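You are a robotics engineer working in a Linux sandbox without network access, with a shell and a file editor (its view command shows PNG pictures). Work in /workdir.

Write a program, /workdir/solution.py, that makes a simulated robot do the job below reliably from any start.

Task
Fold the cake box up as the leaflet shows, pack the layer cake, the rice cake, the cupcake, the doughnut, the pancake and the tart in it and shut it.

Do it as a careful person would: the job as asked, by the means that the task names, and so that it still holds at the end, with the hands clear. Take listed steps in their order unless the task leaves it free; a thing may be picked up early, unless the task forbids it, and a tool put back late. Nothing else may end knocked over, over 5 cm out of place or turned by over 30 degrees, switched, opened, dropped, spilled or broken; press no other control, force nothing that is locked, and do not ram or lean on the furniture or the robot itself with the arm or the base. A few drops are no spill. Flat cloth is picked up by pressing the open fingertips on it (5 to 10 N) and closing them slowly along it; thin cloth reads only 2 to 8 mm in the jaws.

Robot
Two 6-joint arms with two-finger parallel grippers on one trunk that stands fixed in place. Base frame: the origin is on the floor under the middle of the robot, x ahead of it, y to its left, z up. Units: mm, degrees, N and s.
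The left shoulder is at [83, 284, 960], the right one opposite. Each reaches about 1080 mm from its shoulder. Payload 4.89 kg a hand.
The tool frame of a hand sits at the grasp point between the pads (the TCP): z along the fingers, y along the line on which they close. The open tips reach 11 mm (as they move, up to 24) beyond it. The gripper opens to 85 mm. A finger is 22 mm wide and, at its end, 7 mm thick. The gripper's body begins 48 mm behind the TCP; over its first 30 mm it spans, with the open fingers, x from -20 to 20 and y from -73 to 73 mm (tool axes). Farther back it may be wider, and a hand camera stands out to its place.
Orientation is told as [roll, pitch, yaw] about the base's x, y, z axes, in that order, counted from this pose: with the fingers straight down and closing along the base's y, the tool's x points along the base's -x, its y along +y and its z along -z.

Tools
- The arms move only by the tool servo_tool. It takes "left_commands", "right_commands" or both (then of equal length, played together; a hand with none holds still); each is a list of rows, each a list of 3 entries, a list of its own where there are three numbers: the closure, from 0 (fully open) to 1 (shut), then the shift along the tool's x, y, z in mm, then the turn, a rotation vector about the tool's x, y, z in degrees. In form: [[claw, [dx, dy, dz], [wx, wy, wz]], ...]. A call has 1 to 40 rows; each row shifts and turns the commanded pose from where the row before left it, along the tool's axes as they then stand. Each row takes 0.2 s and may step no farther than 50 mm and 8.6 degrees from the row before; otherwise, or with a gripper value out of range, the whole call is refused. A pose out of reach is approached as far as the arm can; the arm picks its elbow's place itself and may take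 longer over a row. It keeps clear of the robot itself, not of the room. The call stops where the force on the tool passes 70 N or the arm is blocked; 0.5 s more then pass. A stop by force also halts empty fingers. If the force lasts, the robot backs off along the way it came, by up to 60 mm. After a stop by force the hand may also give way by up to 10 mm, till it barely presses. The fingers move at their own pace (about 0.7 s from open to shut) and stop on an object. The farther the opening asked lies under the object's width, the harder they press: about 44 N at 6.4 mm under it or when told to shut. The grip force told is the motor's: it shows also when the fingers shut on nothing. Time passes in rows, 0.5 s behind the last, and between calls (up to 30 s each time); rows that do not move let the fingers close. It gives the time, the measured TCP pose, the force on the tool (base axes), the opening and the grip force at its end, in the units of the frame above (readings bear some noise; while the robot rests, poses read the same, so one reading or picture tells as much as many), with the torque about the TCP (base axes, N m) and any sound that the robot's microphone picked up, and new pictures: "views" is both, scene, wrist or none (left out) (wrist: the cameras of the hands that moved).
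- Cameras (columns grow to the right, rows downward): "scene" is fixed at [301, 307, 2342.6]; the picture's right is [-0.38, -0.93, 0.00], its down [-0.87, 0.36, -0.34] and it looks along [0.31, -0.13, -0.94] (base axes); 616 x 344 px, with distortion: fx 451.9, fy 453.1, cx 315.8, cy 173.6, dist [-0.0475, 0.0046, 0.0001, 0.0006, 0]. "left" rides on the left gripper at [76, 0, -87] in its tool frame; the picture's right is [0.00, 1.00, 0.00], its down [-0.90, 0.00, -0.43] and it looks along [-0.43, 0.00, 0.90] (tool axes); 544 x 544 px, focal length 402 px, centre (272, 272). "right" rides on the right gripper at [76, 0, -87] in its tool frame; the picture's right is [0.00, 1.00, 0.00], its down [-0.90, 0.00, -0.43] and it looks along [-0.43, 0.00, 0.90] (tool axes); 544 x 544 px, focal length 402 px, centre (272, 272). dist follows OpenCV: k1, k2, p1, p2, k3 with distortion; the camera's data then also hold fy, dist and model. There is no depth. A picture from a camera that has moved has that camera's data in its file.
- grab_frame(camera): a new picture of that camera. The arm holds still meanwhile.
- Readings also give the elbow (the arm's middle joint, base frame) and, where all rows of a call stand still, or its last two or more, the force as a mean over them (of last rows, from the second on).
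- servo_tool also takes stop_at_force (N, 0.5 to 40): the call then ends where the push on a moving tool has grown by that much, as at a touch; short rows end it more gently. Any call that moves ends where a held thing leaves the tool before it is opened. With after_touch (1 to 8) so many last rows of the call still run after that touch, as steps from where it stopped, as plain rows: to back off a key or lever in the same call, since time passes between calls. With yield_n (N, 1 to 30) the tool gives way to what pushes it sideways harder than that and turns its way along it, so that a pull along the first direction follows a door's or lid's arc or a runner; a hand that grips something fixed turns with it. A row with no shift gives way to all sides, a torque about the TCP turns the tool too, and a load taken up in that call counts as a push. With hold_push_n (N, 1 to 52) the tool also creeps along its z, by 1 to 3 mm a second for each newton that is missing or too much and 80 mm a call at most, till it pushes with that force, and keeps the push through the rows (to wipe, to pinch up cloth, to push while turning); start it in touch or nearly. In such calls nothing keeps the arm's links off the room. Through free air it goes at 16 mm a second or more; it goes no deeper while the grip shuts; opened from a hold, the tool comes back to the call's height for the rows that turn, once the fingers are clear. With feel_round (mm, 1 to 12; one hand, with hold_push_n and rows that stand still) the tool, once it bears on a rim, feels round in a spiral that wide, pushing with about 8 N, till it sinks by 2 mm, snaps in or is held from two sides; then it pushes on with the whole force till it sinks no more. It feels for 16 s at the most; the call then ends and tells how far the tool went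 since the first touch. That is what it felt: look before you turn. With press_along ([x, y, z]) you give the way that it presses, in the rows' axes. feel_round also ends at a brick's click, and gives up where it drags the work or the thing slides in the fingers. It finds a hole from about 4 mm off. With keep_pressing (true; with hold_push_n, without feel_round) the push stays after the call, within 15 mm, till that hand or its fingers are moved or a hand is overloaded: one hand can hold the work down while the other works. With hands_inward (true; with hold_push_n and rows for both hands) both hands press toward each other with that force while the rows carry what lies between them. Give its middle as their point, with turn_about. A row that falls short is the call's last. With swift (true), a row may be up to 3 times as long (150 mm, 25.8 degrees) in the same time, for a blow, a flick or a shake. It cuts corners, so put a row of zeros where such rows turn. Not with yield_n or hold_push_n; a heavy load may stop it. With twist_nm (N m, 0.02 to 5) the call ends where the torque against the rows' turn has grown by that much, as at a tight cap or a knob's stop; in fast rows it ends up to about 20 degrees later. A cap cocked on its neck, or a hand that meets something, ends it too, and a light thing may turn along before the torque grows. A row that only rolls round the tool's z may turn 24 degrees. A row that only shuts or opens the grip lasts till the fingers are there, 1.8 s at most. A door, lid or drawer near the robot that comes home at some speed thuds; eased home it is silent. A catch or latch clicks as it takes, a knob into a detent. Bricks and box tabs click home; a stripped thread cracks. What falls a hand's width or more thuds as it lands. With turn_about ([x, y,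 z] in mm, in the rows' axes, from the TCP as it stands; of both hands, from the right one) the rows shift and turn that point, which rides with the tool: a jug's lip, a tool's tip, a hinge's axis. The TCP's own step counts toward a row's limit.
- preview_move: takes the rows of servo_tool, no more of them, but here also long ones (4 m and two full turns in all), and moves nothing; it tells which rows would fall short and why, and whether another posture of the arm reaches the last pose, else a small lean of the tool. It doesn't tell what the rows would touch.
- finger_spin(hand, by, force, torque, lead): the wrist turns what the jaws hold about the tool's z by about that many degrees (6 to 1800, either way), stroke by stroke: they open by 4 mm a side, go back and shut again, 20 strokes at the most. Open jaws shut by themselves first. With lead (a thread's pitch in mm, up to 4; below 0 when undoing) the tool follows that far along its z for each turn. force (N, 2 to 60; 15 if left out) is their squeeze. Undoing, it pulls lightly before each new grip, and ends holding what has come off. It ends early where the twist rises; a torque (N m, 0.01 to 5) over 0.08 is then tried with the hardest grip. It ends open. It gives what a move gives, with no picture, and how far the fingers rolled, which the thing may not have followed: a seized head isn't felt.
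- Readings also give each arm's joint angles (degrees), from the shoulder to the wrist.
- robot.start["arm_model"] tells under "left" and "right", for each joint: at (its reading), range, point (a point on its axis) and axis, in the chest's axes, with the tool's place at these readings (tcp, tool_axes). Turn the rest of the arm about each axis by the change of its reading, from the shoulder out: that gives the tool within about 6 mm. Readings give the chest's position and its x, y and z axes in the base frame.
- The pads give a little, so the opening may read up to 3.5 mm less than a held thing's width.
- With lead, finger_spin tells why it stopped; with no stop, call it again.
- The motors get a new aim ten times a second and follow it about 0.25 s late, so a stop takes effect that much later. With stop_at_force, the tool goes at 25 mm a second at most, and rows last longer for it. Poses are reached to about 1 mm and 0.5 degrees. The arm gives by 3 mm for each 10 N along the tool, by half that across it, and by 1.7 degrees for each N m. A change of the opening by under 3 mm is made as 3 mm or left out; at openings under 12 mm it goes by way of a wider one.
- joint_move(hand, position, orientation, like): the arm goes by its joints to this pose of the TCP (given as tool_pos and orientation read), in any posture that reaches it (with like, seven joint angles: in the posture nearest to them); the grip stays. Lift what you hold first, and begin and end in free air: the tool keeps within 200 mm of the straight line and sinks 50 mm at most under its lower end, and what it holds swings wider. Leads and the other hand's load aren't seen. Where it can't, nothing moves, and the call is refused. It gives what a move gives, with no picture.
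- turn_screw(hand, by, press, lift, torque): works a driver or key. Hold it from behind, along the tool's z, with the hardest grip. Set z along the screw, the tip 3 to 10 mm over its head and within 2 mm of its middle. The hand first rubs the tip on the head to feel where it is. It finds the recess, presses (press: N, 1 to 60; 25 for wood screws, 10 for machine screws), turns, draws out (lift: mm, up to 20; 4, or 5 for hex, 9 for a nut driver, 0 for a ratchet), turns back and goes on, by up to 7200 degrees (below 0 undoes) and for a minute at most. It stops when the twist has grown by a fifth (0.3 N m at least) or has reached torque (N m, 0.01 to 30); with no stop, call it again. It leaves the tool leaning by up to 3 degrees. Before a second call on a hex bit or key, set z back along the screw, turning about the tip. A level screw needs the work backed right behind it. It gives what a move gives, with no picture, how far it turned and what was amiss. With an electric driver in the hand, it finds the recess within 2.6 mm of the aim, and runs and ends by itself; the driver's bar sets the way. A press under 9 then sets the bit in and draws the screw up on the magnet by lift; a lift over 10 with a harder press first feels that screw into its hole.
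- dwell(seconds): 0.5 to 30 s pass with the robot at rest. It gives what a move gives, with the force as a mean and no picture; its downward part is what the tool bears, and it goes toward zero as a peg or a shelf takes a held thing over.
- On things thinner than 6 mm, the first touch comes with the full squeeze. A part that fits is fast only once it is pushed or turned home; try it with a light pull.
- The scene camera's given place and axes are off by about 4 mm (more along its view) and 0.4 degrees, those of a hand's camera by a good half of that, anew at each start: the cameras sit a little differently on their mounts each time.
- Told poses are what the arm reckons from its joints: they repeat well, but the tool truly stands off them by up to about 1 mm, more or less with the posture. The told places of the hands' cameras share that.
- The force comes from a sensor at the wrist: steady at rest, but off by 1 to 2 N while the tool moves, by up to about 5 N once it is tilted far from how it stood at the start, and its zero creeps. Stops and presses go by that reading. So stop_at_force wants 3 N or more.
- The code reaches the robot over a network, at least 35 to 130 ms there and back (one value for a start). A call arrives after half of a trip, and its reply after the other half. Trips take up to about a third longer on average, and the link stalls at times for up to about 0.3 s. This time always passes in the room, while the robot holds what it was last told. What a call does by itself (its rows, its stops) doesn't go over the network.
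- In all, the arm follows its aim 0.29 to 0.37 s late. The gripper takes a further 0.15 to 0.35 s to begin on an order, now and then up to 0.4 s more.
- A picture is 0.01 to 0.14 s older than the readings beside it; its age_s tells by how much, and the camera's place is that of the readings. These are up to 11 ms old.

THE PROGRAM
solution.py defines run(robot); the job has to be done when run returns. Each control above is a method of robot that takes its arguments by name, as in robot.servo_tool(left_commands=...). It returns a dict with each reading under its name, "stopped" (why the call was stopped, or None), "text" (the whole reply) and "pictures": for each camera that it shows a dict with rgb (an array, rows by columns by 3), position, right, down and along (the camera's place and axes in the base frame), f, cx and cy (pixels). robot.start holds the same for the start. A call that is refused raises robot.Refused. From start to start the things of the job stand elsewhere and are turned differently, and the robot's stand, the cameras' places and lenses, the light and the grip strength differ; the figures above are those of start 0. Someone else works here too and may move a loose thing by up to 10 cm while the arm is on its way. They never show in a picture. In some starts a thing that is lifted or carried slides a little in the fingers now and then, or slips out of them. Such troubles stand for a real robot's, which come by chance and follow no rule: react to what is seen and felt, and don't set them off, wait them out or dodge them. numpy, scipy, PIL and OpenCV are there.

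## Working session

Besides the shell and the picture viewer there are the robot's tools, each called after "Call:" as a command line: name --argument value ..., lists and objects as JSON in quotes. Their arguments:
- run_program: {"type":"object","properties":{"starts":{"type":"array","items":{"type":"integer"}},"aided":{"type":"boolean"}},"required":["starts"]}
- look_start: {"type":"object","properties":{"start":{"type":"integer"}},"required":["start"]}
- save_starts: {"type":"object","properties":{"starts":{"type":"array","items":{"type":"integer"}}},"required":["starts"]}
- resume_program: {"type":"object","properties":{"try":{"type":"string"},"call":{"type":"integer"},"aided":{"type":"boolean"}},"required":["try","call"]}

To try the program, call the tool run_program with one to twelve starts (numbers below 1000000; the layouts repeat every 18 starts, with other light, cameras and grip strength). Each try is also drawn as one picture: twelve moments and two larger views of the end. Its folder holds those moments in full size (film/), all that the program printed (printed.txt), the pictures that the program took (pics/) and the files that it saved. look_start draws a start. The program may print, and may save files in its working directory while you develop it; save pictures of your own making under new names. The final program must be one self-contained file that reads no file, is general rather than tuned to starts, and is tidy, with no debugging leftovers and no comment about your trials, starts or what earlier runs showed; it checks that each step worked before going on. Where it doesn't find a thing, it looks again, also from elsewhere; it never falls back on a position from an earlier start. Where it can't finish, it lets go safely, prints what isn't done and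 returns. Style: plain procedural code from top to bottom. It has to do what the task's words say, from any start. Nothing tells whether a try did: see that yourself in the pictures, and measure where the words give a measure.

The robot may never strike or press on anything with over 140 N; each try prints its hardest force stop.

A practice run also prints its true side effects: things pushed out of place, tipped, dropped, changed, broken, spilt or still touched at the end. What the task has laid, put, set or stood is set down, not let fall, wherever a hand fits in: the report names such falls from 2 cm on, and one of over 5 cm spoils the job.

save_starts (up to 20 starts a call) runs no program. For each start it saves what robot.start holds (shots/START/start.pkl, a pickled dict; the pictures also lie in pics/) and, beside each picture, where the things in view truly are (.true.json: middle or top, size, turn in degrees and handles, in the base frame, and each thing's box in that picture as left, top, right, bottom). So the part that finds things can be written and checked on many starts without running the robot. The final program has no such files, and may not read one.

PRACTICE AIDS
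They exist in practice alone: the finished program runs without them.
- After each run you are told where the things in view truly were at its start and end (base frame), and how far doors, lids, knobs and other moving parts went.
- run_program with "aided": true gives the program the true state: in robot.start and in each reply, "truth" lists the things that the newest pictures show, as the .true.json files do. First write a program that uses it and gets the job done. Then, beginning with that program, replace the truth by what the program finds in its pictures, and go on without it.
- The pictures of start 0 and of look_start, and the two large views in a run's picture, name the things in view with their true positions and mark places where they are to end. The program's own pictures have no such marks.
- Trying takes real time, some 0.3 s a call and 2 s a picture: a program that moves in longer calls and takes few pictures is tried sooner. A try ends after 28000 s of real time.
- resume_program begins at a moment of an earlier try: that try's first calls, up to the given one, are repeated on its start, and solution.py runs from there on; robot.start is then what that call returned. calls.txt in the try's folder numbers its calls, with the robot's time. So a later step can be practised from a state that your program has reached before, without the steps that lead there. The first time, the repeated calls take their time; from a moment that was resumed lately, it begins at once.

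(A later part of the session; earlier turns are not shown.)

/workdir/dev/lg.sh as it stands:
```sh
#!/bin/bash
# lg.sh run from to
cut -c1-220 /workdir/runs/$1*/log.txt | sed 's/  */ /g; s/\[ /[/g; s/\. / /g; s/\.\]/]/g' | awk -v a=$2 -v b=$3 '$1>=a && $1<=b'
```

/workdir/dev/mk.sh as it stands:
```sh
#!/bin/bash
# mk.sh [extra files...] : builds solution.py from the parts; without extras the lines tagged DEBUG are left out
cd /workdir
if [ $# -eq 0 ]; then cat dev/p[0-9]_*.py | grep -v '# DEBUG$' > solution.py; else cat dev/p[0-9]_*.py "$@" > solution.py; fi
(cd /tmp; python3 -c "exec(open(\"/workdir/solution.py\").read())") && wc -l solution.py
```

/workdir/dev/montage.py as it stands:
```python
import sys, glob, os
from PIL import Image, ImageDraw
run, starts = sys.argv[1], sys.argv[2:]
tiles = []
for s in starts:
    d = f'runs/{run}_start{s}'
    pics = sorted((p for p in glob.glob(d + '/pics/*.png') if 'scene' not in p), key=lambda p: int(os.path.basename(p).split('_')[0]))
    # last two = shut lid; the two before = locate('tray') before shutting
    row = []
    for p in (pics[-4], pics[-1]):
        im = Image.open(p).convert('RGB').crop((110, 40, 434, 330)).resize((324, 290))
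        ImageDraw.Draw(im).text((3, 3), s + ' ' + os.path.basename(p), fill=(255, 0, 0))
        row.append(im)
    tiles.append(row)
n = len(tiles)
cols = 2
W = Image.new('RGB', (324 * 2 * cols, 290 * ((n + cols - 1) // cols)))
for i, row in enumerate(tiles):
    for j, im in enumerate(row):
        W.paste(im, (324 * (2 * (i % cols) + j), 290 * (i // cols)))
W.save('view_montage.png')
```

Call:
run_program --starts '[28,25,23,21,49,44]' --aided true

```text
start 28: the program ran to its end; ended at 852 s after 392 calls; force stops 0; side effects: none; picture: runs/078_start28/film.png
truly, at the start (base frame, mm): cake box middle [794.0, 93.0, 741.0], turned 23.0 degrees; layer cake middle [949.0, 456.0, 765.0], turned 67.0 degrees; cake box inside top [794.0, 95.0, 743.0], turned 23.0 degrees; rice cake middle [774.0, -281.0, 765.0], turned -84.0 degrees; cupcake middle [878.0, 502.0, 767.0], turned 55.0 degrees; doughnut middle [859.0, -287.0, 760.0], turned -96.0 degrees; pancake middle [806.0, 548.0, 761.0], turned 70.0 degrees; tart middle [943.0, -293.0, 761.0], turned -81.0 degrees; cake box left lid wing middle [610.0, 243.0, 741.0], turned to 0.0 degrees (shut 90.0, open 0.0); cake box lid flap middle [676.0, 371.0, 741.0], turned to 0.0 degrees (shut 90.0, open 0.0); cake box lid middle [713.0, 283.0, 741.0], turned to -0.0 degrees (shut 90.0, open 0.0); cake box left back ear middle [642.0, 143.0, 741.0], turned to 0.0 degrees (shut 90.0, open 0.0); cake box back wall middle [753.0, 191.0, 741.0], turned to -0.0 degrees (shut 90.0, open 0.0); cake box left front ear middle [726.0, -53.0, 741.0], turned to -0.0 degrees (shut 90.0, open 0.0); cake box right lid wing middle [814.0, 329.0, 741.0], turned to 0.0 degrees (shut 90.0, open 0.0);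 cake box left side middle [683.0, 46.0, 741.0], turned to 0.0 degrees (shut 90.0, open 0.0)
truly, at the end (base frame, mm): cake box middle [756.0, -35.0, 741.0], turned 0.0 degrees; layer cake middle [806.0, -68.0, 758.0], turned 90.0 degrees; cake box inside top [756.0, -34.0, 743.0], turned 0.0 degrees; rice cake middle [704.0, -68.0, 758.0], turned -90.0 degrees; cupcake middle [755.0, -65.0, 760.0], turned 49.0 degrees; doughnut middle [702.0, -6.0, 753.0], turned -107.0 degrees; pancake middle [754.0, 2.0, 754.0], turned 90.0 degrees; tart middle [809.0, -5.0, 754.0], turned -89.0 degrees; leaf board middle [859.0, -287.0, 745.0], turned -91.0 degrees; cake box wall top middle [757.0, -114.0, 789.0], turned to 92.4 degrees (shut 90.0, open 0.0); cake box front wall middle [757.0, -117.0, 766.0], turned to 89.4 degrees (shut 90.0, open 0.0); cake box inner wall middle [757.0, -110.0, 766.0], turned to 86.8 degrees (shut 90.0, open 0.0); cake box back wall middle [756.0, 47.0, 766.0], turned to 88.3 degrees (shut 90.0, open 0.0); cake box lid flap middle [757.0, -106.0, 764.0], turned to 85.7 degrees (shut 90.0, open 0.0); cake box left back ear middle [687.0, 43.0, 766.0], turned to 90.5 degrees (shut 90.0, open 0.0); leaf board middle [878.0, 502.0, 745.0], turned 60.0 degrees
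truly, parts that move: cake box left lid wing turns from 90 (shut) to 0 (open) degrees: 0 at the start, -0.2 to 162.3 on the way, 95.1 at the end; cake box lid flap turns from 90 (shut) to 0 (open) degrees: 0 at the start, 0 to 103.8 on the way, 85.7 at the end; cake box lid turns from 90 (shut) to 0 (open) degrees: -0 at the start, -1.3 to 94.1 on the way, 94.1 at the end; cake box left back ear turns from 90 (shut) to 0 (open) degrees: 0 at the start, -27.9 to 161.6 on the way, 90.5 at the end; cake box back wall turns from 90 (shut) to 0 (open) degrees: -0 at the start, -0 to 90.7 on the way, 88.3 at the end; cake box left front ear turns from 90 (shut) to 0 (open) degrees: -0 at the start, -27.9 to 155.9 on the way, 89.6 at the end; cake box right lid wing turns from 90 (shut) to 0 (open) degrees: 0 at the start, 0 to 161.6 on the way, 94.6 at the end; cake box left side turns from 90 (shut) to 0 (open) degrees: 0 at the start, -0.3 to 146.7 on the way, 89.8 at the end
The box is folded, packed and shut.

start 25: the program ran to its end; ended at 835 s after 392 calls; force stops 0; side effects: none; picture: runs/078_start25/film.png
truly, at the start (base frame, mm): cake box middle [763.0, 57.0, 741.0], turned -159.0 degrees; layer cake middle [757.0, 322.0, 765.0], turned 11.0 degrees; cake box inside top [764.0, 56.0, 743.0], turned -159.0 degrees; rice cake middle [911.0, -385.0, 765.0], turned 157.0 degrees; cupcake middle [755.0, 407.0, 767.0], turned -1.0 degrees; doughnut middle [864.0, -457.0, 760.0], turned 145.0 degrees; pancake middle [752.0, 493.0, 761.0], turned 14.0 degrees; tart middle [818.0, -528.0, 761.0], turned 160.0 degrees; cake box inner wall middle [706.0, 207.0, 741.0], turned to 0.0 degrees (shut 90.0, open 0.0); cake box wall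 top middle [716.0, 182.0, 741.0], turned to -0.0 degrees (shut 90.0, open 0.0); cake box right front ear middle [612.0, 114.0, 741.0], turned to -0.0 degrees (shut 90.0, open 0.0); cake box front wall middle [725.0, 156.0, 741.0], turned to -0.0 degrees (shut 90.0, open 0.0); cake box right side middle [650.0, 14.0, 741.0], turned to 0.0 degrees (shut 90.0, open 0.0); cake box left front ear middle [837.0, 200.0, 741.0], turned to -0.0 degrees (shut 90.0, open 0.0); leaf board middle [755.0, 407.0, 745.0], turned 4.0 degrees; cake box left side middle [876.0, 100.0, 741.0], turned to 0.0 degrees (shut 90.0, open 0.0)
truly, at the end (base frame, mm): cake box middle [707.0, 60.0, 741.0], turned 179.0 degrees; cake box inside top [707.0, 58.0, 743.0], turned 179.0 degrees; leaf board middle [755.0, 407.0, 745.0], turned 4.0 degrees; cake box wall top middle [708.0, 138.0, 789.0], turned to 94.2 degrees (shut 90.0, open 0.0); cake box front wall middle [708.0, 142.0, 766.0], turned to 89.4 degrees (shut 90.0, open 0.0); cake box back wall middle [706.0, -23.0, 766.0], turned to 87.6 degrees (shut 90.0, open 0.0); cake box inner wall middle [708.0, 134.0, 765.0], turned to 84.9 degrees (shut 90.0, open 0.0); cake box right front ear middle [641.0, 139.0, 765.0], turned to 89.6 degrees (shut 90.0, open 0.0); cake box lid flap middle [708.0, 130.0, 765.0], turned to 85.6 degrees (shut 90.0, open 0.0); cake box right back ear middle [637.0, -17.0, 765.0], turned to 91.2 degrees (shut 90.0, open 0.0); leaf board middle [864.0, -457.0, 745.0], turned 150.0 degrees; cake box lid middle [707.0, 53.0, 787.0], turned to 94.1 degrees (shut 90.0, open 0.0); cake box right lid wing middle [617.0, 56.0, 769.0], turned to 95.8 degrees (shut 90.0, open 0.0); cake box right side middle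 [611.0, 61.0, 766.0], turned to 90.1 degrees (shut 90.0, open 0.0); cake box left lid wing middle [797.0, 55.0, 769.0], turned to 95.0 degrees (shut 90.0, open 0.0); cake box left side middle [804.0, 59.0, 766.0], turned to 89.7 degrees (shut 90.0, open 0.0)
truly, parts that move: cake box inner wall turns from 90 (shut) to 0 (open) degrees: 0 at the start, 0 to 108.2 on the way, 84.9 at the end; cake box wall top turns from 90 (shut) to 0 (open) degrees: -0 at the start, -0 to 98.3 on the way, 94.2 at the end; cake box right front ear turns from 90 (shut) to 0 (open) degrees: -0 at the start, -37.2 to 158.6 on the way, 89.6 at the end; cake box front wall turns from 90 (shut) to 0 (open) degrees: -0 at the start, -0 to 90.5 on the way, 89.4 at the end; cake box right side turns from 90 (shut) to 0 (open) degrees: 0 at the start, -0.5 to 148.8 on the way, 90.1 at the end; cake box left front ear turns from 90 (shut) to 0 (open) degrees: -0 at the start, -27.9 to 153.8 on the way, 89.6 at the end; cake box left side turns from 90 (shut) to 0 (open) degrees: 0 at the start, 0 to 146.6 on the way, 89.7 at the end; cake box right back ear turns from 90 (shut) to 0 (open) degrees: 0 at the start, -37.1 to 161.2 on the way, 91.2 at the end
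The box is folded, packed and shut.

start 23: the program ran to its end; ended at 867 s after 417 calls; force stops 0; side effects: none; picture: runs/078_start23/film.png
truly, at the start (base frame, mm): cake box middle [788.0, -121.0, 741.0], turned 10.0 degrees; layer cake middle [885.0, 280.0, 765.0], turned 73.0 degrees; cake box inside top [788.0, -119.0, 743.0], turned 10.0 degrees; rice cake middle [805.0, -437.0, 765.0], turned -86.0 degrees; cupcake middle [809.0, 318.0, 767.0], turned 61.0 degrees; doughnut middle [890.0, -446.0, 760.0], turned -98.0 degrees; pancake middle [733.0, 357.0, 761.0], turned 76.0 degrees; tart middle [975.0, -455.0, 761.0], turned -83.0 degrees; cake box left front ear middle [688.0, -247.0, 741.0], turned to -0.0 degrees (shut 90.0, open 0.0); cake box left side middle [669.0, -142.0, 741.0], turned to 0.0 degrees (shut 90.0, open 0.0); cake box wall top middle [811.0, -252.0, 741.0], turned to -0.0 degrees (shut 90.0, open 0.0); cake box front wall middle [806.0, -225.0, 741.0], turned to -0.0 degrees (shut 90.0, open 0.0); cake box inner wall middle [815.0, -279.0, 741.0], turned to 0.0 degrees (shut 90.0, open 0.0); cake box lid flap middle [737.0, 177.0, 741.0], turned to 0.0 degrees (shut 90.0, open 0.0); cake box left lid wing middle [644.0, 66.0, 741.0], turned to 0.0 degrees (shut 90.0, open 0.0); cake box lid middle [753.0, 82.0, 741.0], turned to 0.0 degrees (shut 90.0, open 0.0)
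truly, at the end (base frame, mm): cake box middle [705.0, -75.0, 741.0], turned 0.0 degrees; layer cake middle [757.0, -108.0, 758.0], turned 90.0 degrees; cake box inside top [705.0, -74.0, 743.0], turned 0.0 degrees; rice cake middle [653.0, -110.0, 758.0], turned -89.0 degrees; cupcake middle [705.0, -104.0, 760.0], turned 70.0 degrees; doughnut middle [650.0, -46.0, 753.0], turned -98.0 degrees; pancake middle [705.0, -37.0, 754.0], turned 91.0 degrees; tart middle [755.0, -45.0, 754.0], turned -80.0 degrees; leaf board middle [809.0, 318.0, 745.0], turned 66.0 degrees; cake box wall top middle [705.0, -154.0, 789.0], turned to 93.4 degrees (shut 90.0, open 0.0); leaf board middle [890.0, -446.0, 745.0], turned -93.0 degrees; cake box front wall middle [705.0, -157.0, 766.0], turned to 89.4 degrees (shut 90.0, open 0.0); cake box back wall middle [705.0, 7.0, 766.0], turned to 87.7 degrees (shut 90.0, open 0.0); cake box inner wall middle [705.0, -150.0, 766.0], turned to 85.8 degrees (shut 90.0, open 0.0); cake box lid flap middle [705.0, -146.0, 763.0], turned to 85.0 degrees (shut 90.0, open 0.0); cake box left back ear middle [636.0, 1.0, 765.0], turned to 92.1 degrees (shut 90.0, open 0.0)
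truly, parts that move: cake box left front ear turns from 90 (shut) to 0 (open) degrees: -0 at the start, -35.9 to 158 on the way, 89.6 at the end; cake box left side turns from 90 (shut) to 0 (open) degrees: 0 at the start, -0.6 to 148.4 on the way, 91.4 at the end; cake box wall top turns from 90 (shut) to 0 (open) degrees: -0 at the start, -0 to 97.9 on the way, 93.4 at the end; cake box front wall turns from 90 (shut) to 0 (open) degrees: -0 at the start, -0 to 90.5 on the way, 89.4 at the end; cake box inner wall turns from 90 (shut) to 0 (open) degrees: 0 at the start, 0 to 109.4 on the way, 85.8 at the end; cake box lid flap turns from 90 (shut) to 0 (open) degrees: 0 at the start, 0 to 103.2 on the way, 85 at the end; cake box left lid wing turns from 90 (shut) to 0 (open) degrees: 0 at the start, -0.1 to 159.6 on the way, 93.5 at the end; cake box lid turns from 90 (shut) to 0 (open) degrees: 0 at the start, -0.5 to 94.6 on the way, 94.6 at the end
The box is folded, packed and shut.

start 21: the program ran to its end; ended at 827 s after 388 calls; force stops 0; side effects: none; picture: runs/078_start21/film.png
truly, at the start (base frame, mm): cake box middle [738.0, -48.0, 741.0], turned 176.0 degrees; layer cake middle [772.0, 440.0, 765.0], turned -129.0 degrees; cake box inside top [738.0, -50.0, 743.0], turned 176.0 degrees; rice cake middle [963.0, -575.0, 765.0], turned 41.0 degrees; cupcake middle [828.0, 376.0, 767.0], turned -141.0 degrees; doughnut middle [918.0, -502.0, 760.0], turned 29.0 degrees; pancake middle [885.0, 312.0, 761.0], turned -126.0 degrees; tart middle [874.0, -430.0, 761.0], turned 44.0 degrees; cake box right lid wing middle [614.0, -249.0, 741.0], turned to 0.0 degrees (shut 90.0, open 0.0); cake box right back ear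 middle [611.0, -144.0, 741.0], turned to 0.0 degrees (shut 90.0, open 0.0); cake box lid middle [724.0, -254.0, 741.0], turned to 0.0 degrees (shut 90.0, open 0.0); cake box lid flap middle [717.0, -349.0, 741.0], turned to 0.0 degrees (shut 90.0, open 0.0); cake box back wall middle [731.0, -153.0, 741.0], turned to -0.0 degrees (shut 90.0, open 0.0); cake box right side middle [618.0, -39.0, 741.0], turned to 0.0 degrees (shut 90.0, open 0.0); cake box left lid wing middle [834.0, -264.0, 741.0], turned to 0.0 degrees (shut 90.0, open 0.0); cake box left back ear middle [851.0, -161.0, 741.0], turned to 0.0 degrees (shut 90.0, open 0.0)
truly, at the end (base frame, mm): cake box inside top [706.0, 57.0, 743.0], turned 180.0 degrees; leaf board middle [828.0, 376.0, 745.0], turned -136.0 degrees; cake box wall top middle [706.0, 137.0, 789.0], turned to 94.2 degrees (shut 90.0, open 0.0); cake box front wall middle [706.0, 140.0, 766.0], turned to 89.4 degrees (shut 90.0, open 0.0); cake box back wall middle [705.0, -24.0, 766.0], turned to 87.5 degrees (shut 90.0, open 0.0); cake box inner wall middle [706.0, 133.0, 765.0], turned to 85.0 degrees (shut 90.0, open 0.0); cake box right front ear middle [639.0, 137.0, 765.0], turned to 89.6 degrees (shut 90.0, open 0.0); cake box right back ear middle [636.0, -20.0, 765.0], turned to 89.4 degrees (shut 90.0, open 0.0); cake box lid flap middle [706.0, 128.0, 764.0], turned to 85.0 degrees (shut 90.0, open 0.0); cake box lid middle [705.0, 51.0, 786.0], turned to 94.7 degrees (shut 90.0, open 0.0); cake box right lid wing middle [615.0, 54.0, 768.0], turned to 95.7 degrees (shut 90.0, open 0.0); cake box right side middle [609.0, 59.0, 766.0], turned to 90.1 degrees (shut 90.0, open 0.0); leaf board middle [918.0, -502.0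, 745.0], turned 34.0 degrees; cake box left lid wing middle [796.0, 53.0, 768.0], turned to 96.0 degrees (shut 90.0, open 0.0); cake box left side middle [802.0, 58.0, 766.0], turned to 89.7 degrees (shut 90.0, open 0.0)
truly, parts that move: cake box right lid wing turns from 90 (shut) to 0 (open) degrees: 0 at the start, -0.1 to 163.4 on the way, 95.7 at the end; cake box right back ear turns from 90 (shut) to 0 (open) degrees: 0 at the start, -38.1 to 159.9 on the way, 89.4 at the end; cake box lid turns from 90 (shut) to 0 (open) degrees: 0 at the start, -1.2 to 94.7 on the way, 94.7 at the end; cake box lid flap turns from 90 (shut) to 0 (open) degrees: 0 at the start, 0 to 104.4 on the way, 85 at the end; cake box back wall turns from 90 (shut) to 0 (open) degrees: -0 at the start, -0 to 90.7 on the way, 87.5 at the end; cake box right side turns from 90 (shut) to 0 (open) degrees: 0 at the start, 0 to 149 on the way, 90.1 at the end; cake box left lid wing turns from 90 (shut) to 0 (open) degrees: 0 at the start, 0 to 164 on the way, 96 at the end; cake box left back ear turns from 90 (shut) to 0 (open) degrees: 0 at the start, -27.9 to 162.7 on the way, 89.4 at the end
The box is folded, packed and shut.

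start 49: the program ran to its end; ended at 819 s after 382 calls; force stops 0; side effects: none; picture: runs/078_start49/film.png
truly, at the start (base frame, mm): cake box middle [810.0, -118.0, 741.0], turned 175.0 degrees; layer cake middle [727.0, 442.0, 765.0], turned -142.0 degrees; cake box inside top [810.0, -119.0, 743.0], turned 175.0 degrees; rice cake middle [1038.0, -536.0, 765.0], turned 120.0 degrees; cupcake middle [768.0, 367.0, 767.0], turned -154.0 degrees; doughnut middle [959.0, -566.0, 760.0], turned 108.0 degrees; pancake middle [808.0, 292.0, 761.0], turned -139.0 degrees; tart middle [879.0, -596.0, 761.0], turned 123.0 degrees; cake box right back ear middle [680.0, -211.0, 741.0], turned to 0.0 degrees (shut 90.0, open 0.0); cake box right lid wing middle [681.0, -316.0, 741.0], turned to 0.0 degrees (shut 90.0, open 0.0); cake box right front ear middle [700.0, 0.0, 741.0], turned to -0.0 degrees (shut 90.0, open 0.0); cake box right side middle [690.0, -107.0, 741.0], turned to 0.0 degrees (shut 90.0, open 0.0); cake box back wall middle [800.0, -223.0, 741.0], turned to -0.0 degrees (shut 90.0, open 0.0); cake box lid middle [791.0, -323.0, 741.0], turned to 0.0 degrees (shut 90.0, open 0.0); cake box inner wall middle [825.0, 42.0, 741.0], turned to 0.0 degrees (shut 90.0, open 0.0); cake box wall top middle [822.0, 15.0, 741.0], turned to -0.0 degrees (shut 90.0, open 0.0)
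truly, at the end (base frame, mm): cake box middle [707.0, 67.0, 741.0], turned 179.0 degrees; cake box inside top [707.0, 65.0, 743.0], turned 179.0 degrees; leaf board middle [768.0, 367.0, 745.0], turned -149.0 degrees; cake box wall top middle [708.0, 145.0, 789.0], turned to 94.2 degrees (shut 90.0, open 0.0); cake box front wall middle [708.0, 148.0, 766.0], turned to 89.4 degrees (shut 90.0, open 0.0); cake box back wall middle [706.0, -16.0, 766.0], turned to 87.7 degrees (shut 90.0, open 0.0); cake box inner wall middle [708.0, 141.0, 765.0], turned to 84.9 degrees (shut 90.0, open 0.0); cake box right front ear middle [641.0, 146.0, 765.0], turned to 89.6 degrees (shut 90.0, open 0.0); cake box lid flap middle [708.0, 137.0, 764.0], turned to 85.1 degrees (shut 90.0, open 0.0); cake box right back ear middle [636.0, -10.0, 765.0], turned to 91.0 degrees (shut 90.0, open 0.0); cake box lid middle [707.0, 60.0, 787.0], turned to 94.5 degrees (shut 90.0, open 0.0); cake box right lid wing middle [617.0, 63.0, 768.0], turned to 96.1 degrees (shut 90.0, open 0.0); cake box right side middle [610.0, 68.0, 766.0], turned to 90.1 degrees (shut 90.0, open 0.0); cake box left lid wing middle [797.0, 61.0, 768.0], turned to 95.8 degrees (shut 90.0, open 0.0); cake box left side middle [803.0, 65.0, 766.0], turned to 89.8 degrees (shut 90.0, open 0.0)
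truly, parts that move: cake box right back ear turns from 90 (shut) to 0 (open) degrees: 0 at the start, -41.5 to 161.3 on the way, 91 at the end; cake box right lid wing turns from 90 (shut) to 0 (open) degrees: 0 at the start, -0.3 to 163.9 on the way, 96.1 at the end; cake box right front ear turns from 90 (shut) to 0 (open) degrees: -0 at the start, -41.6 to 159.2 on the way, 89.6 at the end; cake box right side turns from 90 (shut) to 0 (open) degrees: 0 at the start, -0.3 to 149.8 on the way, 90.1 at the end; cake box back wall turns from 90 (shut) to 0 (open) degrees: -0 at the start, -0 to 90.7 on the way, 87.7 at the end; cake box lid turns from 90 (shut) to 0 (open) degrees: 0 at the start, -1.3 to 94.5 on the way, 94.5 at the end; cake box inner wall turns from 90 (shut) to 0 (open) degrees: 0 at the start, 0 to 109.3 on the way, 84.9 at the end; cake box wall top turns from 90 (shut) to 0 (open) degrees: -0 at the start, -0 to 98.3 on the way, 94.2 at the end
The box is folded, packed and shut.

start 44: the program ran to its end; ended at 854 s after 412 calls; force stops 0; side effects: none; picture: runs/078_start44/film.png
truly, at the start (base frame, mm): cake box middle [846.0, 41.0, 741.0], turned 156.0 degrees; layer cake middle [799.0, 515.0, 765.0], turned -168.0 degrees; cake box inside top [846.0, 39.0, 743.0], turned 156.0 degrees; rice cake middle [879.0, -502.0, 765.0], turned 12.0 degrees; cupcake middle [803.0, 430.0, 767.0], turned -180.0 degrees; doughnut middle [876.0, -417.0, 760.0], turned 0.0 degrees; pancake middle [807.0, 345.0, 761.0], turned -165.0 degrees; tart middle [873.0, -332.0, 761.0], turned 15.0 degrees; cake box right front ear middle [780.0, 188.0, 741.0], turned to -0.0 degrees (shut 90.0, open 0.0); cake box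 right lid wing middle [660.0, -105.0, 741.0], turned to 0.0 degrees (shut 90.0, open 0.0); cake box lid flap middle [723.0, -235.0, 741.0], turned to 0.0 degrees (shut 90.0, open 0.0); leaf board middle [803.0, 430.0, 745.0], turned -175.0 degrees; cake box right side middle [736.0, 90.0, 741.0], turned to 0.0 degrees (shut 90.0, open 0.0); cake box lid middle [762.0, -148.0, 741.0], turned to -0.0 degrees (shut 90.0, open 0.0); cake box right back ear middle [693.0, -6.0, 741.0], turned to 0.0 degrees (shut 90.0, open 0.0); cake box wall top middle [901.0, 162.0, 741.0], turned to -0.0 degrees (shut 90.0, open 0.0)
truly, at the end (base frame, mm): cake box middle [805.0, 65.0, 741.0], turned -180.0 degrees; cake box inside top [805.0, 63.0, 743.0], turned -180.0 degrees; leaf board middle [803.0, 430.0, 745.0], turned -175.0 degrees; leaf board middle [876.0, -417.0, 745.0], turned 5.0 degrees; cake box wall top middle [805.0, 144.0, 789.0], turned to 92.4 degrees (shut 90.0, open 0.0); cake box front wall middle [805.0, 147.0, 766.0], turned to 89.4 degrees (shut 90.0, open 0.0); cake box inner wall middle [805.0, 140.0, 766.0], turned to 86.7 degrees (shut 90.0, open 0.0); cake box back wall middle [806.0, -17.0, 766.0], turned to 88.1 degrees (shut 90.0, open 0.0); cake box right front ear middle [738.0, 143.0, 765.0], turned to 89.6 degrees (shut 90.0, open 0.0); cake box lid flap middle [805.0, 135.0, 765.0], turned to 86.2 degrees (shut 90.0, open 0.0); cake box lid middle [805.0, 58.0, 787.0], turned to 93.6 degrees (shut 90.0, open 0.0); cake box right lid wing middle [715.0, 61.0, 769.0], turned to 94.9 degrees (shut 90.0, open 0.0); cake box right side middle [709.0, 65.0, 766.0], turned to 90.1 degrees (shut 90.0, open 0.0); cake box left lid wing middle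 [896.0, 61.0, 769.0], turned to 95.4 degrees (shut 90.0, open 0.0); cake box left side middle [902.0, 65.0, 766.0], turned to 89.6 degrees (shut 90.0, open 0.0)
truly, parts that move: cake box right front ear turns from 90 (shut) to 0 (open) degrees: -0 at the start, -43.1 to 159.9 on the way, 89.6 at the end; cake box right lid wing turns from 90 (shut) to 0 (open) degrees: 0 at the start, 0 to 162.1 on the way, 94.9 at the end; cake box lid flap turns from 90 (shut) to 0 (open) degrees: 0 at the start, 0 to 102.7 on the way, 86.2 at the end; cake box right side turns from 90 (shut) to 0 (open) degrees: 0 at the start, -0.2 to 150.2 on the way, 90.1 at the end; cake box lid turns from 90 (shut) to 0 (open) degrees: -0 at the start, -1.2 to 93.6 on the way, 93.6 at the end; cake box right back ear turns from 90 (shut) to 0 (open) degrees: 0 at the start, -43 to 163.2 on the way, 94.7 at the end; cake box wall top turns from 90 (shut) to 0 (open) degrees: -0 at the start, -0 to 98.2 on the way, 92.4 at the end; cake box back wall turns from 90 (shut) to 0 (open) degrees: -0 at the start, -0 to 90.7 on the way, 88.1 at the end
The box is folded, packed and shut.
```

```bash
cd /workdir && for s in 28 25 23 21 49 44; do echo "== $s"; grep -E "^pack_cake" runs/078_start$s/trace.txt | tail -1 | cut -c1-200; grep -c "^pick" runs/078_start$s/trace.txt; grep "^set_down" runs/078_start$s/trace.txt | awk '{printf "%s %s %s %s|", $3,$4,$5,$6} END{print ""}';  python3 - <<EOF
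import re
L=[l for l in open('runs/078_start$s/log.txt') if 'look_over_' in l or 'locate' in l]
out=[]
for l in L:
    m=re.search(r'\[([^\]]*)\]',l); v=' '.join(m.group(1).split())
    if not out or out[-1][1]!=v: out.append((l.split()[0],v))
print([o for o in out if int(o[0])>195])
EOF
grep "holding.*False" runs/078_start$s/trace.txt | cut -c1-60 | tr '\n' '|'; echo; done; python3 dev/montage.py 078 28 25 23 21 49 44
```

```text
== 28
pack_cake #362 lay[ 50. -34.  18.] ric[-53. -33.  18.] cup[ -2. -30.  20.] dou[-54.  29.  13.] pan[-2. 37. 14.] tar[52. 30. 14.]
6
True [ 51.4 -33.5|True [-50.5 -33.4 17.3]|True [ -0.7 -29.4|True [-53. 28.6 6.2]|True [-0.1 37.3 5.8]|True [52.9 29.8 8.2]|
[('205', '694. -32. -1.'), ('211', '756. -31. 0.')]

== 25
pack_cake #362 lay[-52. -35.  18.] ric[ 51. -34.  18.] cup[ -1. -29.  20.] dou[52. 29. 13.] pan[ 0. 36. 14.] tar[-53.  29.  14.]
6
True [-51.7 -34.4 25.1]|True [ 51. -34.|True [ -1.1 -28.4|True [51.9 28.9 4.9]|True [ 0. 36.1|True [-52.4 29.7 7.4]|
[('198', '707. -56. 0.')]
holding #297 False sq0.3 gap45.2|
== 23
pack_cake #387 lay[ 52. -33.  18.] ric[-52. -34.  18.] cup[  0. -29.  20.] dou[-54.  29.  13.] pan[ 0. 39. 14.] tar[51. 31. 14.]
6
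True [ 51.6 -33.5|True [-50.2 -34. 15.|True [ -0.2 -29.3|True [-53.1 28.7 4.9]|True [ 0.7 37.8|True [53. 30.4 7.2]|
[('216', '652. -73. -1.'), ('222', '705. -73. 0.')]
holding #287 False sq0.1 gap40.3|
== 21
pack_cake #358 lay[-50. -34.  18.] ric[ 52. -35.  18.] cup[  0. -29.  20.] dou[54. 29. 13.] pan[ 1. 37. 14.] tar[-52.  29.  14.]
6
True [-50.6 -34.1 15.2]|True [ 50.5 -34.7|True [ 0.5 -29.3|True [53. 28.6 5.7]|True [-0.2 37.1 6.1]|True [-52.3 29.9 7.6]|
[('196', '644. -57. -2.'), ('202', '706. -55. 0.')]
holding #271 False sq0.1 gap41.1|holding #342 False sq0.0 gap42.8|
== 49
pack_cake #352 lay[-51. -33.  18.] ric[ 48. -35.  18.] cup[ -1. -30.  20.] dou[52. 28. 13.] pan[ 1. 35. 14.] tar[-53.  30.  14.]
6
True [-50.6 -33.2 16.7]|True [ 51. -34.4|True [ 0.5 -28.9|True [52.5 28.9 7.2]|True [ 0.4 36.4|True [-52.9 30.7 7.9]|
[('198', '707. -59. 1.'), ('260', '707. -61. 1.')]

== 44
pack_cake #382 lay[-53. -34.  18.] ric[ 49. -34.  18.] cup[ -2. -30.  20.] dou[-53.  29.  13.] pan[-1. 37. 14.] tar[52. 30. 14.]
6
True [-50.3 -33.6 16.1]|True [ 50.3 -33.7|True [ 0.2 -29.8|True [-51.9 28.8 15.3]|True [ 0.9 36.9|True [52.6 30. 7.4]|
[('197', '751. -62. -2.'), ('203', '805. -61. 0.')]
holding #354 False sq0.2 gap42.7|
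```

View /workdir/view_montage.png

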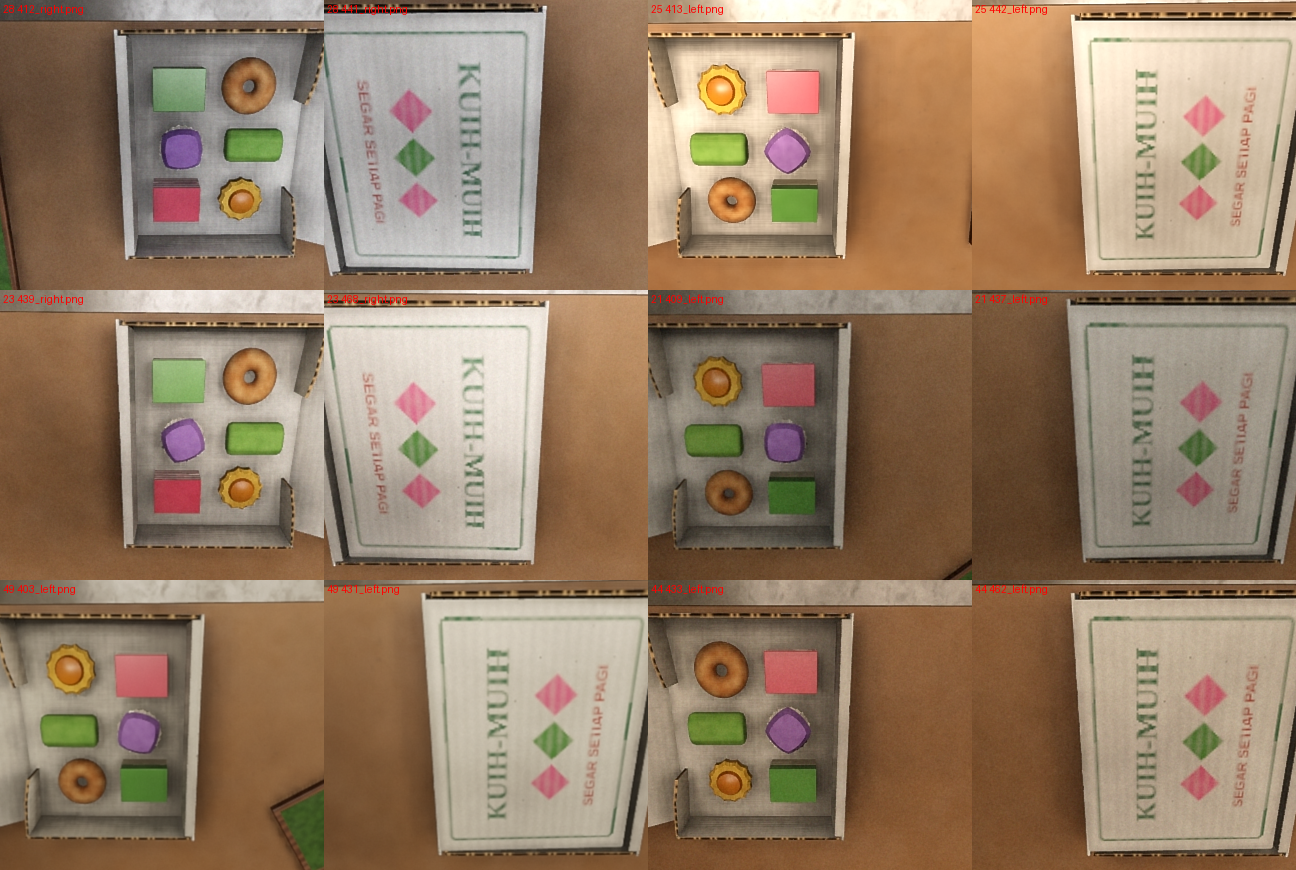

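```bash
cd /workdir && grep -n -B7 -A2 "25.1\]" runs/078_start25/trace.txt | cut -c1-200; grep -n -B7 -A2 "28.8  15.3\]" runs/078_start44/trace.txt | cut -c1-200; c=$(grep "25.1\]" runs/078_start25/trace.txt | sed 's/.*#\([0-9]*\).*/\1/'); dev/lg.sh 078_start25 $((c-6)) $((c+3)) | cut -c1-150; c=$(grep "28.8  15.3\]" runs/078_start44/trace.txt | sed 's/.*#\([0-9]*\).*/\1/'); dev/lg.sh 078_start44 $((c-6)) $((c+5)) | cut -c1-220; sed -n "$((c-3)),$((c+1))p" runs/078_start44/calls.txt
```

```text
41-  seen panca None 0.65
42-  seen layer [ 756.2 -322.   168. ] err[-0.8  0. ] yaw-1 0.96
43-holding #221 True sq1.1 gap42.8
44-holding #222 True sq0.9 gap42.8
45-pick #222 layer cake F (array([-51., -34.,  15.]), np.float64(22.1)) gap42.8 sq0.9
46-holding #225 True sq0.8 gap42.8
47-holding #226 True sq1.5 gap42.8
48:set_down #227 True [-51.7 -34.4  25.1]
49-locate #234 tray [706.3 -56.3   0.5] err[-0.7 -0.3  0.5] 0.93 
50-  seen layer [654.6 -91.7  90. ] err[-0.4 -0.7] yaw-1 0.96
82-  seen dough [869.7 445.    0. ] err[-0.3 -1. ] yaw-1 0.95
83-  seen tart [871.7 332.    0. ] err[-1.3  0. ] yaw15 0.75
84-holding #306 True sq1.7 gap44.9
85-holding #307 True sq2.0 gap44.9
86-pick #307 doughnut L (array([-53. ,  28.9,   5.5]), np.float64(12.3)) gap44.9 sq2.0
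87-holding #308 True sq1.8 gap44.9
88-holding #309 True sq2.3 gap44.9
89:set_down #310 True [-51.9  28.8  15.3]
90-locate #317 tray [803.3 -60.9  -0.1] err[-1.7  0.1 -0.1] 0.91 
91-  seen dough [751.3 -33.    0. ] err[-0.7 -1. ] yaw0 0.90
221 520.6 holding/wait [707 -56 0] F[48.6 -266.9 21.9][-0.4 -0.9 -0.5] g42.8/1.1 L[-15.5 330 291.4][-0 -0.2 -0.8] g84.8/0.0 fw=89 iw=85 lfe=90 lf=48 r
222 522.3 carry/pick [707 -56 0] F[48.1 -267.3 77.7][-0.2 -0.9 -1.5] g42.8/0.9 L[-15.5 330 291.4][-0.1 -0.1 -0.6] g84.8/0.1 fw=89 iw=85 lfe=90 lf=48 r
223 525.6 carry/set_down [707 -56 0] F[-52 -34.3 77.6][-0.2 -1.5 -1.1] g42.8/0.6 L[-15.5 330.1 291.4][0.1 -0.6 -0.5] g84.8/0.0 bw=37 fw=89 iw=85 lfe=9
224 526.7 holding/wait [707 -56 0] F[-51.8 -34.4 77.5][-0.1 -1.4 -1.1] g42.8/0.3 L[-15.6 330 291.4][0.1 -0.3 -0.6] g84.8/0.1 bw=37 fw=89 iw=85 lfe=90 
225 527.8 holding/wait [707 -56 0] F[-51.8 -34.4 77.5][-0.1 -1.4 -1.1] g42.8/0.8 L[-15.6 330 291.4][0.4 -0.6 -0.3] g84.8/0.0 bw=37 fw=89 iw=85 lfe=90 
226 530.5 set_down/touch [707 -56 0] F[-51.8 -34.4 28.3][-0.4 -0.9 -0.7] g42.8/1.5 L[-15.6 330.1 291.4][0.5 -0.2 -0.3] g84.8/0.1 bw=37 fw=89 iw=85 lfe
227 532.1 set_down/touch [707 -56 0] F[-51.7 -34.4 25.1][-0 -0.9 -0.9] g42.8/0.7 L[-15.6 330.1 291.4][0.5 -0.2 -0.6] g84.8/0.1 bw=37 fw=89 iw=85 lfe=9
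228 534.2 pack_cake/carry [707 -56 0] F[-51.7 -34.4 26.6][-0.2 -0.8 -0.5] g50.8/0.1 L[-15.6 330.1 291.4][0.4 -0 -0.5] g84.8/0.0 bw=37 fw=89 iw=85 lfe=
229 535.7 pack_cake/carry [707 -56 0] F[-51.7 -34.7 71.7][-0.3 -1.2 -0.7] g50.8/0.0 L[-15.6 330.1 291.4][0.2 -0.4 -0.8] g84.8/0.0 bw=37 fw=89 iw=85 lf
230 537.2 pack_cakes/pack_cake [707 -56 0] F[-51.8 -33.9 162.6][0.1 -0.9 -1 ] g59.7/0.0 L[-15.6 330 291.4][0.4 -0.7 -0.4] g84.8/0.2 fw=89 iw=85 lfe=90
304 652.5 carry/pick [805 -61 0] F[-16.4 -329.9 292.1][-1.2 0.5 -0.9] g85.2/0.1 L[64.8 506.2 12.4][-0.3 -0.2 -0.6] g49.2/0.0 fw=89 llw=95 lf=48 rlw=95 wt=92
305 655.5 carry/pick [805 -61 0] F[-16.4 -329.9 292.1][-1.2 0.5 -0.9] g85.2/0.1 L[65.1 506.5 12.6][-0.4 -0.1 -0.5] g44.9/1.0 fw=89 llw=95 lf=48 rlw=95 wt=92
306 657.6 pick/wait [805 -61 0] F[-16.4 -329.9 292.1][-1.2 0.5 -0.7] g85.2/0.1 L[65.1 506.5 12.5][-0.4 0.1 -0.6] g44.9/1.7 fw=89 llw=95 lf=48 rlw=95 wt=92
307 659.4 carry/pick [805 -61 0] F[-16.4 -329.8 292.1][-1.1 0.4 -1 ] g85.2/0.0 L[64.9 506.3 77.7][-0.2 -0.3 -1.2] g44.9/2.0 fw=89 llw=95 lf=48 rlw=95 wt=92
308 663.7 carry/set_down [805 -61 0] F[-16.4 -329.8 292 ][-1.1 -0.6 -0.7] g85.2/0.0 L[-54.3 29 77.3][-0.2 -0 -0.4] g44.9/1.8 bw=36 fw=89 iw=87 rbe=96 rfe=90 rlw=95 rs=90 wt=92
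309 666.7 set_down/touch [805 -61 0] F[-16.3 -329.8 292 ][-1.1 -0.6 -0.7] g85.2/0.2 L[-52 28.8 19.2][-0.6 -0 0 ] g44.9/2.3 bw=36 fw=89 iw=87 lbe=94 rbe=96 rfe=90 rs=90 wt=92
310 668.5 set_down/touch [805 -61 0] F[-16.3 -329.8 292 ][-1.2 -0.8 -0.8] g85.2/0.1 L[-51.9 28.8 15.3][-0.4 -0.4 -0.2] g44.9/1.9 bw=36 fw=89 iw=87 lbe=94 rbe=96 rfe=90 rs=90 wt=92
311 670.7 pack_cake/carry [805 -61 0] F[-16.3 -329.8 291.9][-1.2 -0.8 -0.7] g85.2/0.2 L[-51.9 28.8 16.7][-0.6 -0.1 0 ] g52.3/0.0 bw=36 fw=89 iw=87 lbe=94 rbe=96 rfe=90 rs=90 wt=92
312 672.2 pack_cake/carry [805 -61 0] F[-16.3 -329.8 291.9][-0.9 -0.8 -1 ] g85.2/0.0 L[-52.1 28.9 61.6][-0.4 0.3 -0.4] g52.3/0.1 bw=36 fw=89 iw=87 lbe=94 rbe=96 rfe=90 rs=90 wt=92
313 673.6 pack_cakes/pack_cake [805 -61 0] F[-16.3 -329.7 291.9][-0.1 -0.8 -0.5] g85.2/0.0 L[-52.3 29.7 161.8][-0.3 0.1 -0.4] g59.5/0.1 bw=36 iw=87 rbe=96 rfe=90 rlw=95 rs=90 wt=92
315 676.1 locate/look_over_ [805 -61 0] F[-17.5 -49.3 291.7][-0.2 -1.5 -1.2] g85.2/0.0 L[-14.6 211.3 290.5][-0.3 -0.6 -0.1] g85.2/0.1 fw=89 iw=87 llw=95 lf=48 rfe=90 rlw=95 wt=92
307 659.4 s servo_tool
308 663.7 s servo_tool
309 666.7 s servo_tool
310 668.5 s servo_tool
311 670.7 s servo_tool
```

```bash
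cd /workdir && python3 - <<'EOF'
import glob,re,collections
import numpy as np
tot=collections.Counter(); 
for f in sorted(glob.glob('runs/0[567]*/trace.txt')):
    nominal=None
    for l in open(f):
        if l.startswith('pick') and 'array' in l:
            name=l.split()[2]; nominal=float(re.search(r'array\(\[(.*?)\]',l).group(1).split(',')[2])
        if l.startswith('set_down') and nominal is not None:
            z=float(re.search(r'\[(.*?)\]',l).group(1).split()[2]); grp=f[5:8]>='077'
            tot[grp]+=1
            if z-nominal>3: print(f.split('/')[1],name,l.split()[2],round(z-nominal,1))
            nominal=None
print(tot)
EOF
```

```text
051_start8 doughnut False 68.4
051_start8 doughnut True 9.9
051_start8 tart False 67.4
054_start21 layer False 63.0
059_start69 rice True 3.3
059_start71 tart False 70.0
061_start71 pancake True 8.5
061_start71 tart True 10.9
062_start77 doughnut False 71.4
062_start82 rice True 5.3
062_start85 rice True 11.1
063_start93 doughnut True 3.3
077_start26 doughnut True 10.1
077_start31 rice True 6.4
078_start25 layer True 10.1
078_start28 layer True 4.3
078_start44 doughnut True 9.8
078_start49 rice True 3.5
Counter({False: 417, True: 84})
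```

```bash
cd /workdir && cat > solution.py <<'EOF'
def run(robot):
    print(robot.start['text'][-500:])
    c = 1 - 44.7 / 85.3
    r = robot.servo_tool(right_commands=[[c, [0, 0, 1.45], [0, 0, 0]]] * 7, stop_at_force=3, views='wrist')
    print(r['stopped'], r['right_tool_pos'], r['right_wrist_force'], r['right_gripper_force'], robot.start['right_tool_pos'])
    print([t['centre'] for t in r['truth'] if t['name'] == 'doughnut'])
EOF
```

```text
(no output)
```

Call:
resume_program --try "078_start44" --call 310 --aided true

```text
start 44: the program ran to its end; ended at 670 s after 1 calls; force stops 0; side effects: kuih doughnut is still touched; picture: runs/079_start44/film.png
truly, at the start (base frame, mm): cake box middle [846.0, 41.0, 741.0], turned 156.0 degrees; layer cake middle [799.0, 515.0, 765.0], turned -168.0 degrees; cake box inside top [846.0, 39.0, 743.0], turned 156.0 degrees; rice cake middle [879.0, -502.0, 765.0], turned 12.0 degrees; cupcake middle [803.0, 430.0, 767.0], turned -180.0 degrees; doughnut middle [876.0, -417.0, 760.0], turned 0.0 degrees; pancake middle [807.0, 345.0, 761.0], turned -165.0 degrees; tart middle [873.0, -332.0, 761.0], turned 15.0 degrees; cake box right front ear middle [780.0, 188.0, 741.0], turned to -0.0 degrees (shut 90.0, open 0.0); cake box right lid wing middle [660.0, -105.0, 741.0], turned to 0.0 degrees (shut 90.0, open 0.0); cake box lid flap middle [723.0, -235.0, 741.0], turned to 0.0 degrees (shut 90.0, open 0.0); leaf board middle [803.0, 430.0, 745.0], turned -175.0 degrees; cake box right side middle [736.0, 90.0, 741.0], turned to 0.0 degrees (shut 90.0, open 0.0); cake box lid middle [762.0, -148.0, 741.0], turned to -0.0 degrees (shut 90.0, open 0.0); cake box right back ear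 middle [693.0, -6.0, 741.0], turned to 0.0 degrees (shut 90.0, open 0.0); cake box wall top middle [901.0, 162.0, 741.0], turned to -0.0 degrees (shut 90.0, open 0.0)
truly, at the end (base frame, mm): cake box middle [805.0, 61.0, 741.0], turned 180.0 degrees; layer cake middle [752.0, 95.0, 758.0], turned -90.0 degrees; cake box inside top [805.0, 59.0, 743.0], turned 180.0 degrees; rice cake middle [854.0, 95.0, 758.0], turned 90.0 degrees; cupcake middle [803.0, 91.0, 760.0], turned 180.0 degrees; doughnut middle [752.0, 32.0, 753.0], turned 0.0 degrees; pancake middle [807.0, 345.0, 761.0], turned -165.0 degrees; tart middle [873.0, -332.0, 761.0], turned 15.0 degrees; cake box right back ear middle [735.0, -15.0, 765.0], turned to 96.1 degrees (shut 90.0, open 0.0); cake box right side middle [709.0, 61.0, 766.0], turned to 90.1 degrees (shut 90.0, open 0.0); cake box back wall middle [805.0, -40.0, 756.0], turned to 36.5 degrees (shut 90.0, open 0.0); cake box right front ear middle [738.0, 139.0, 765.0], turned to 89.6 degrees (shut 90.0, open 0.0); cake box inner wall middle [805.0, 135.0, 766.0], turned to 86.7 degrees (shut 90.0, open 0.0); cake box wall top middle [805.0, 139.0, 789.0], turned to 92.5 degrees (shut 90.0, open 0.0); cake box front wall middle [805.0, 142.0, 766.0], turned to 89.4 degrees (shut 90.0, open 0.0); cake box left back ear middle [875.0, -16.0, 766.0], turned to 94.4 degrees (shut 90.0, open 0.0)
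truly, parts that move: cake box right front ear turns from 90 (shut) to 0 (open) degrees: -0 at the start, -43.1 to 159.9 on the way, 89.6 at the end; cake box right lid wing turns from 90 (shut) to 0 (open) degrees: 0 at the start, 0 to 162.1 on the way, 94.9 at the end; cake box lid flap turns from 90 (shut) to 0 (open) degrees: 0 at the start, 0 to 93.1 on the way, 48.1 at the end; cake box right side turns from 90 (shut) to 0 (open) degrees: 0 at the start, -0.2 to 150.2 on the way, 90.1 at the end; cake box lid turns from 90 (shut) to 0 (open) degrees: -0 at the start, -1.2 to 0.1 on the way, -1.2 at the end; cake box right back ear turns from 90 (shut) to 0 (open) degrees: 0 at the start, -43 to 163.2 on the way, 96.1 at the end; cake box wall top turns from 90 (shut) to 0 (open) degrees: -0 at the start, -0 to 98.2 on the way, 92.5 at the end; cake box back wall turns from 90 (shut) to 0 (open) degrees: -0 at the start, -0 to 37.7 on the way, 36.5 at the end
t_moment: [-0.03, -0.06, 0.01]
right_opening: 44.9
right_gripper_force: 1.8
right_joint angles: [23.9, 57.9, 0.0, 57.2, 115.3, 90.1, 24.0]
right_elbow: [385.8, -268.1, 1186.2]
right joints allow a turn about the tool's z of: [150.0, -190.0]
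chest position: [0.2, 0.0, 959.9]
chest axes: [[1.0, 0.0, 0.0], [0.0, 1.0, 0.0], [0.0, 0.0, 1.0]]
stopped in row 6 (right hand): the force on the tool changed by as much as was asked; the commanded pose now lies on the row's line, as far along as the tool got
stopped in row 3 (right hand): the force on the tool changed by as much as was asked; the commanded pose now lies on the row's line, as far along as the tool got [751.4, 32.1, 776.4] [-0.6, -0.2, 0.0] 1.1 [751.6, 32.1, 777.3]
[[752.0, 32.0, 754.0]]
```

```bash
cd /workdir && dev/mk.sh && grep -n -i -E "debug|truth|open\(" solution.py; python3 -m pyflakes solution.py 2>/dev/null; awk 'length>130' solution.py | wc -l; diff good075/solution.py solution.py | grep -c '^[<>]'
```

```text
1161 solution.py
0
87
```

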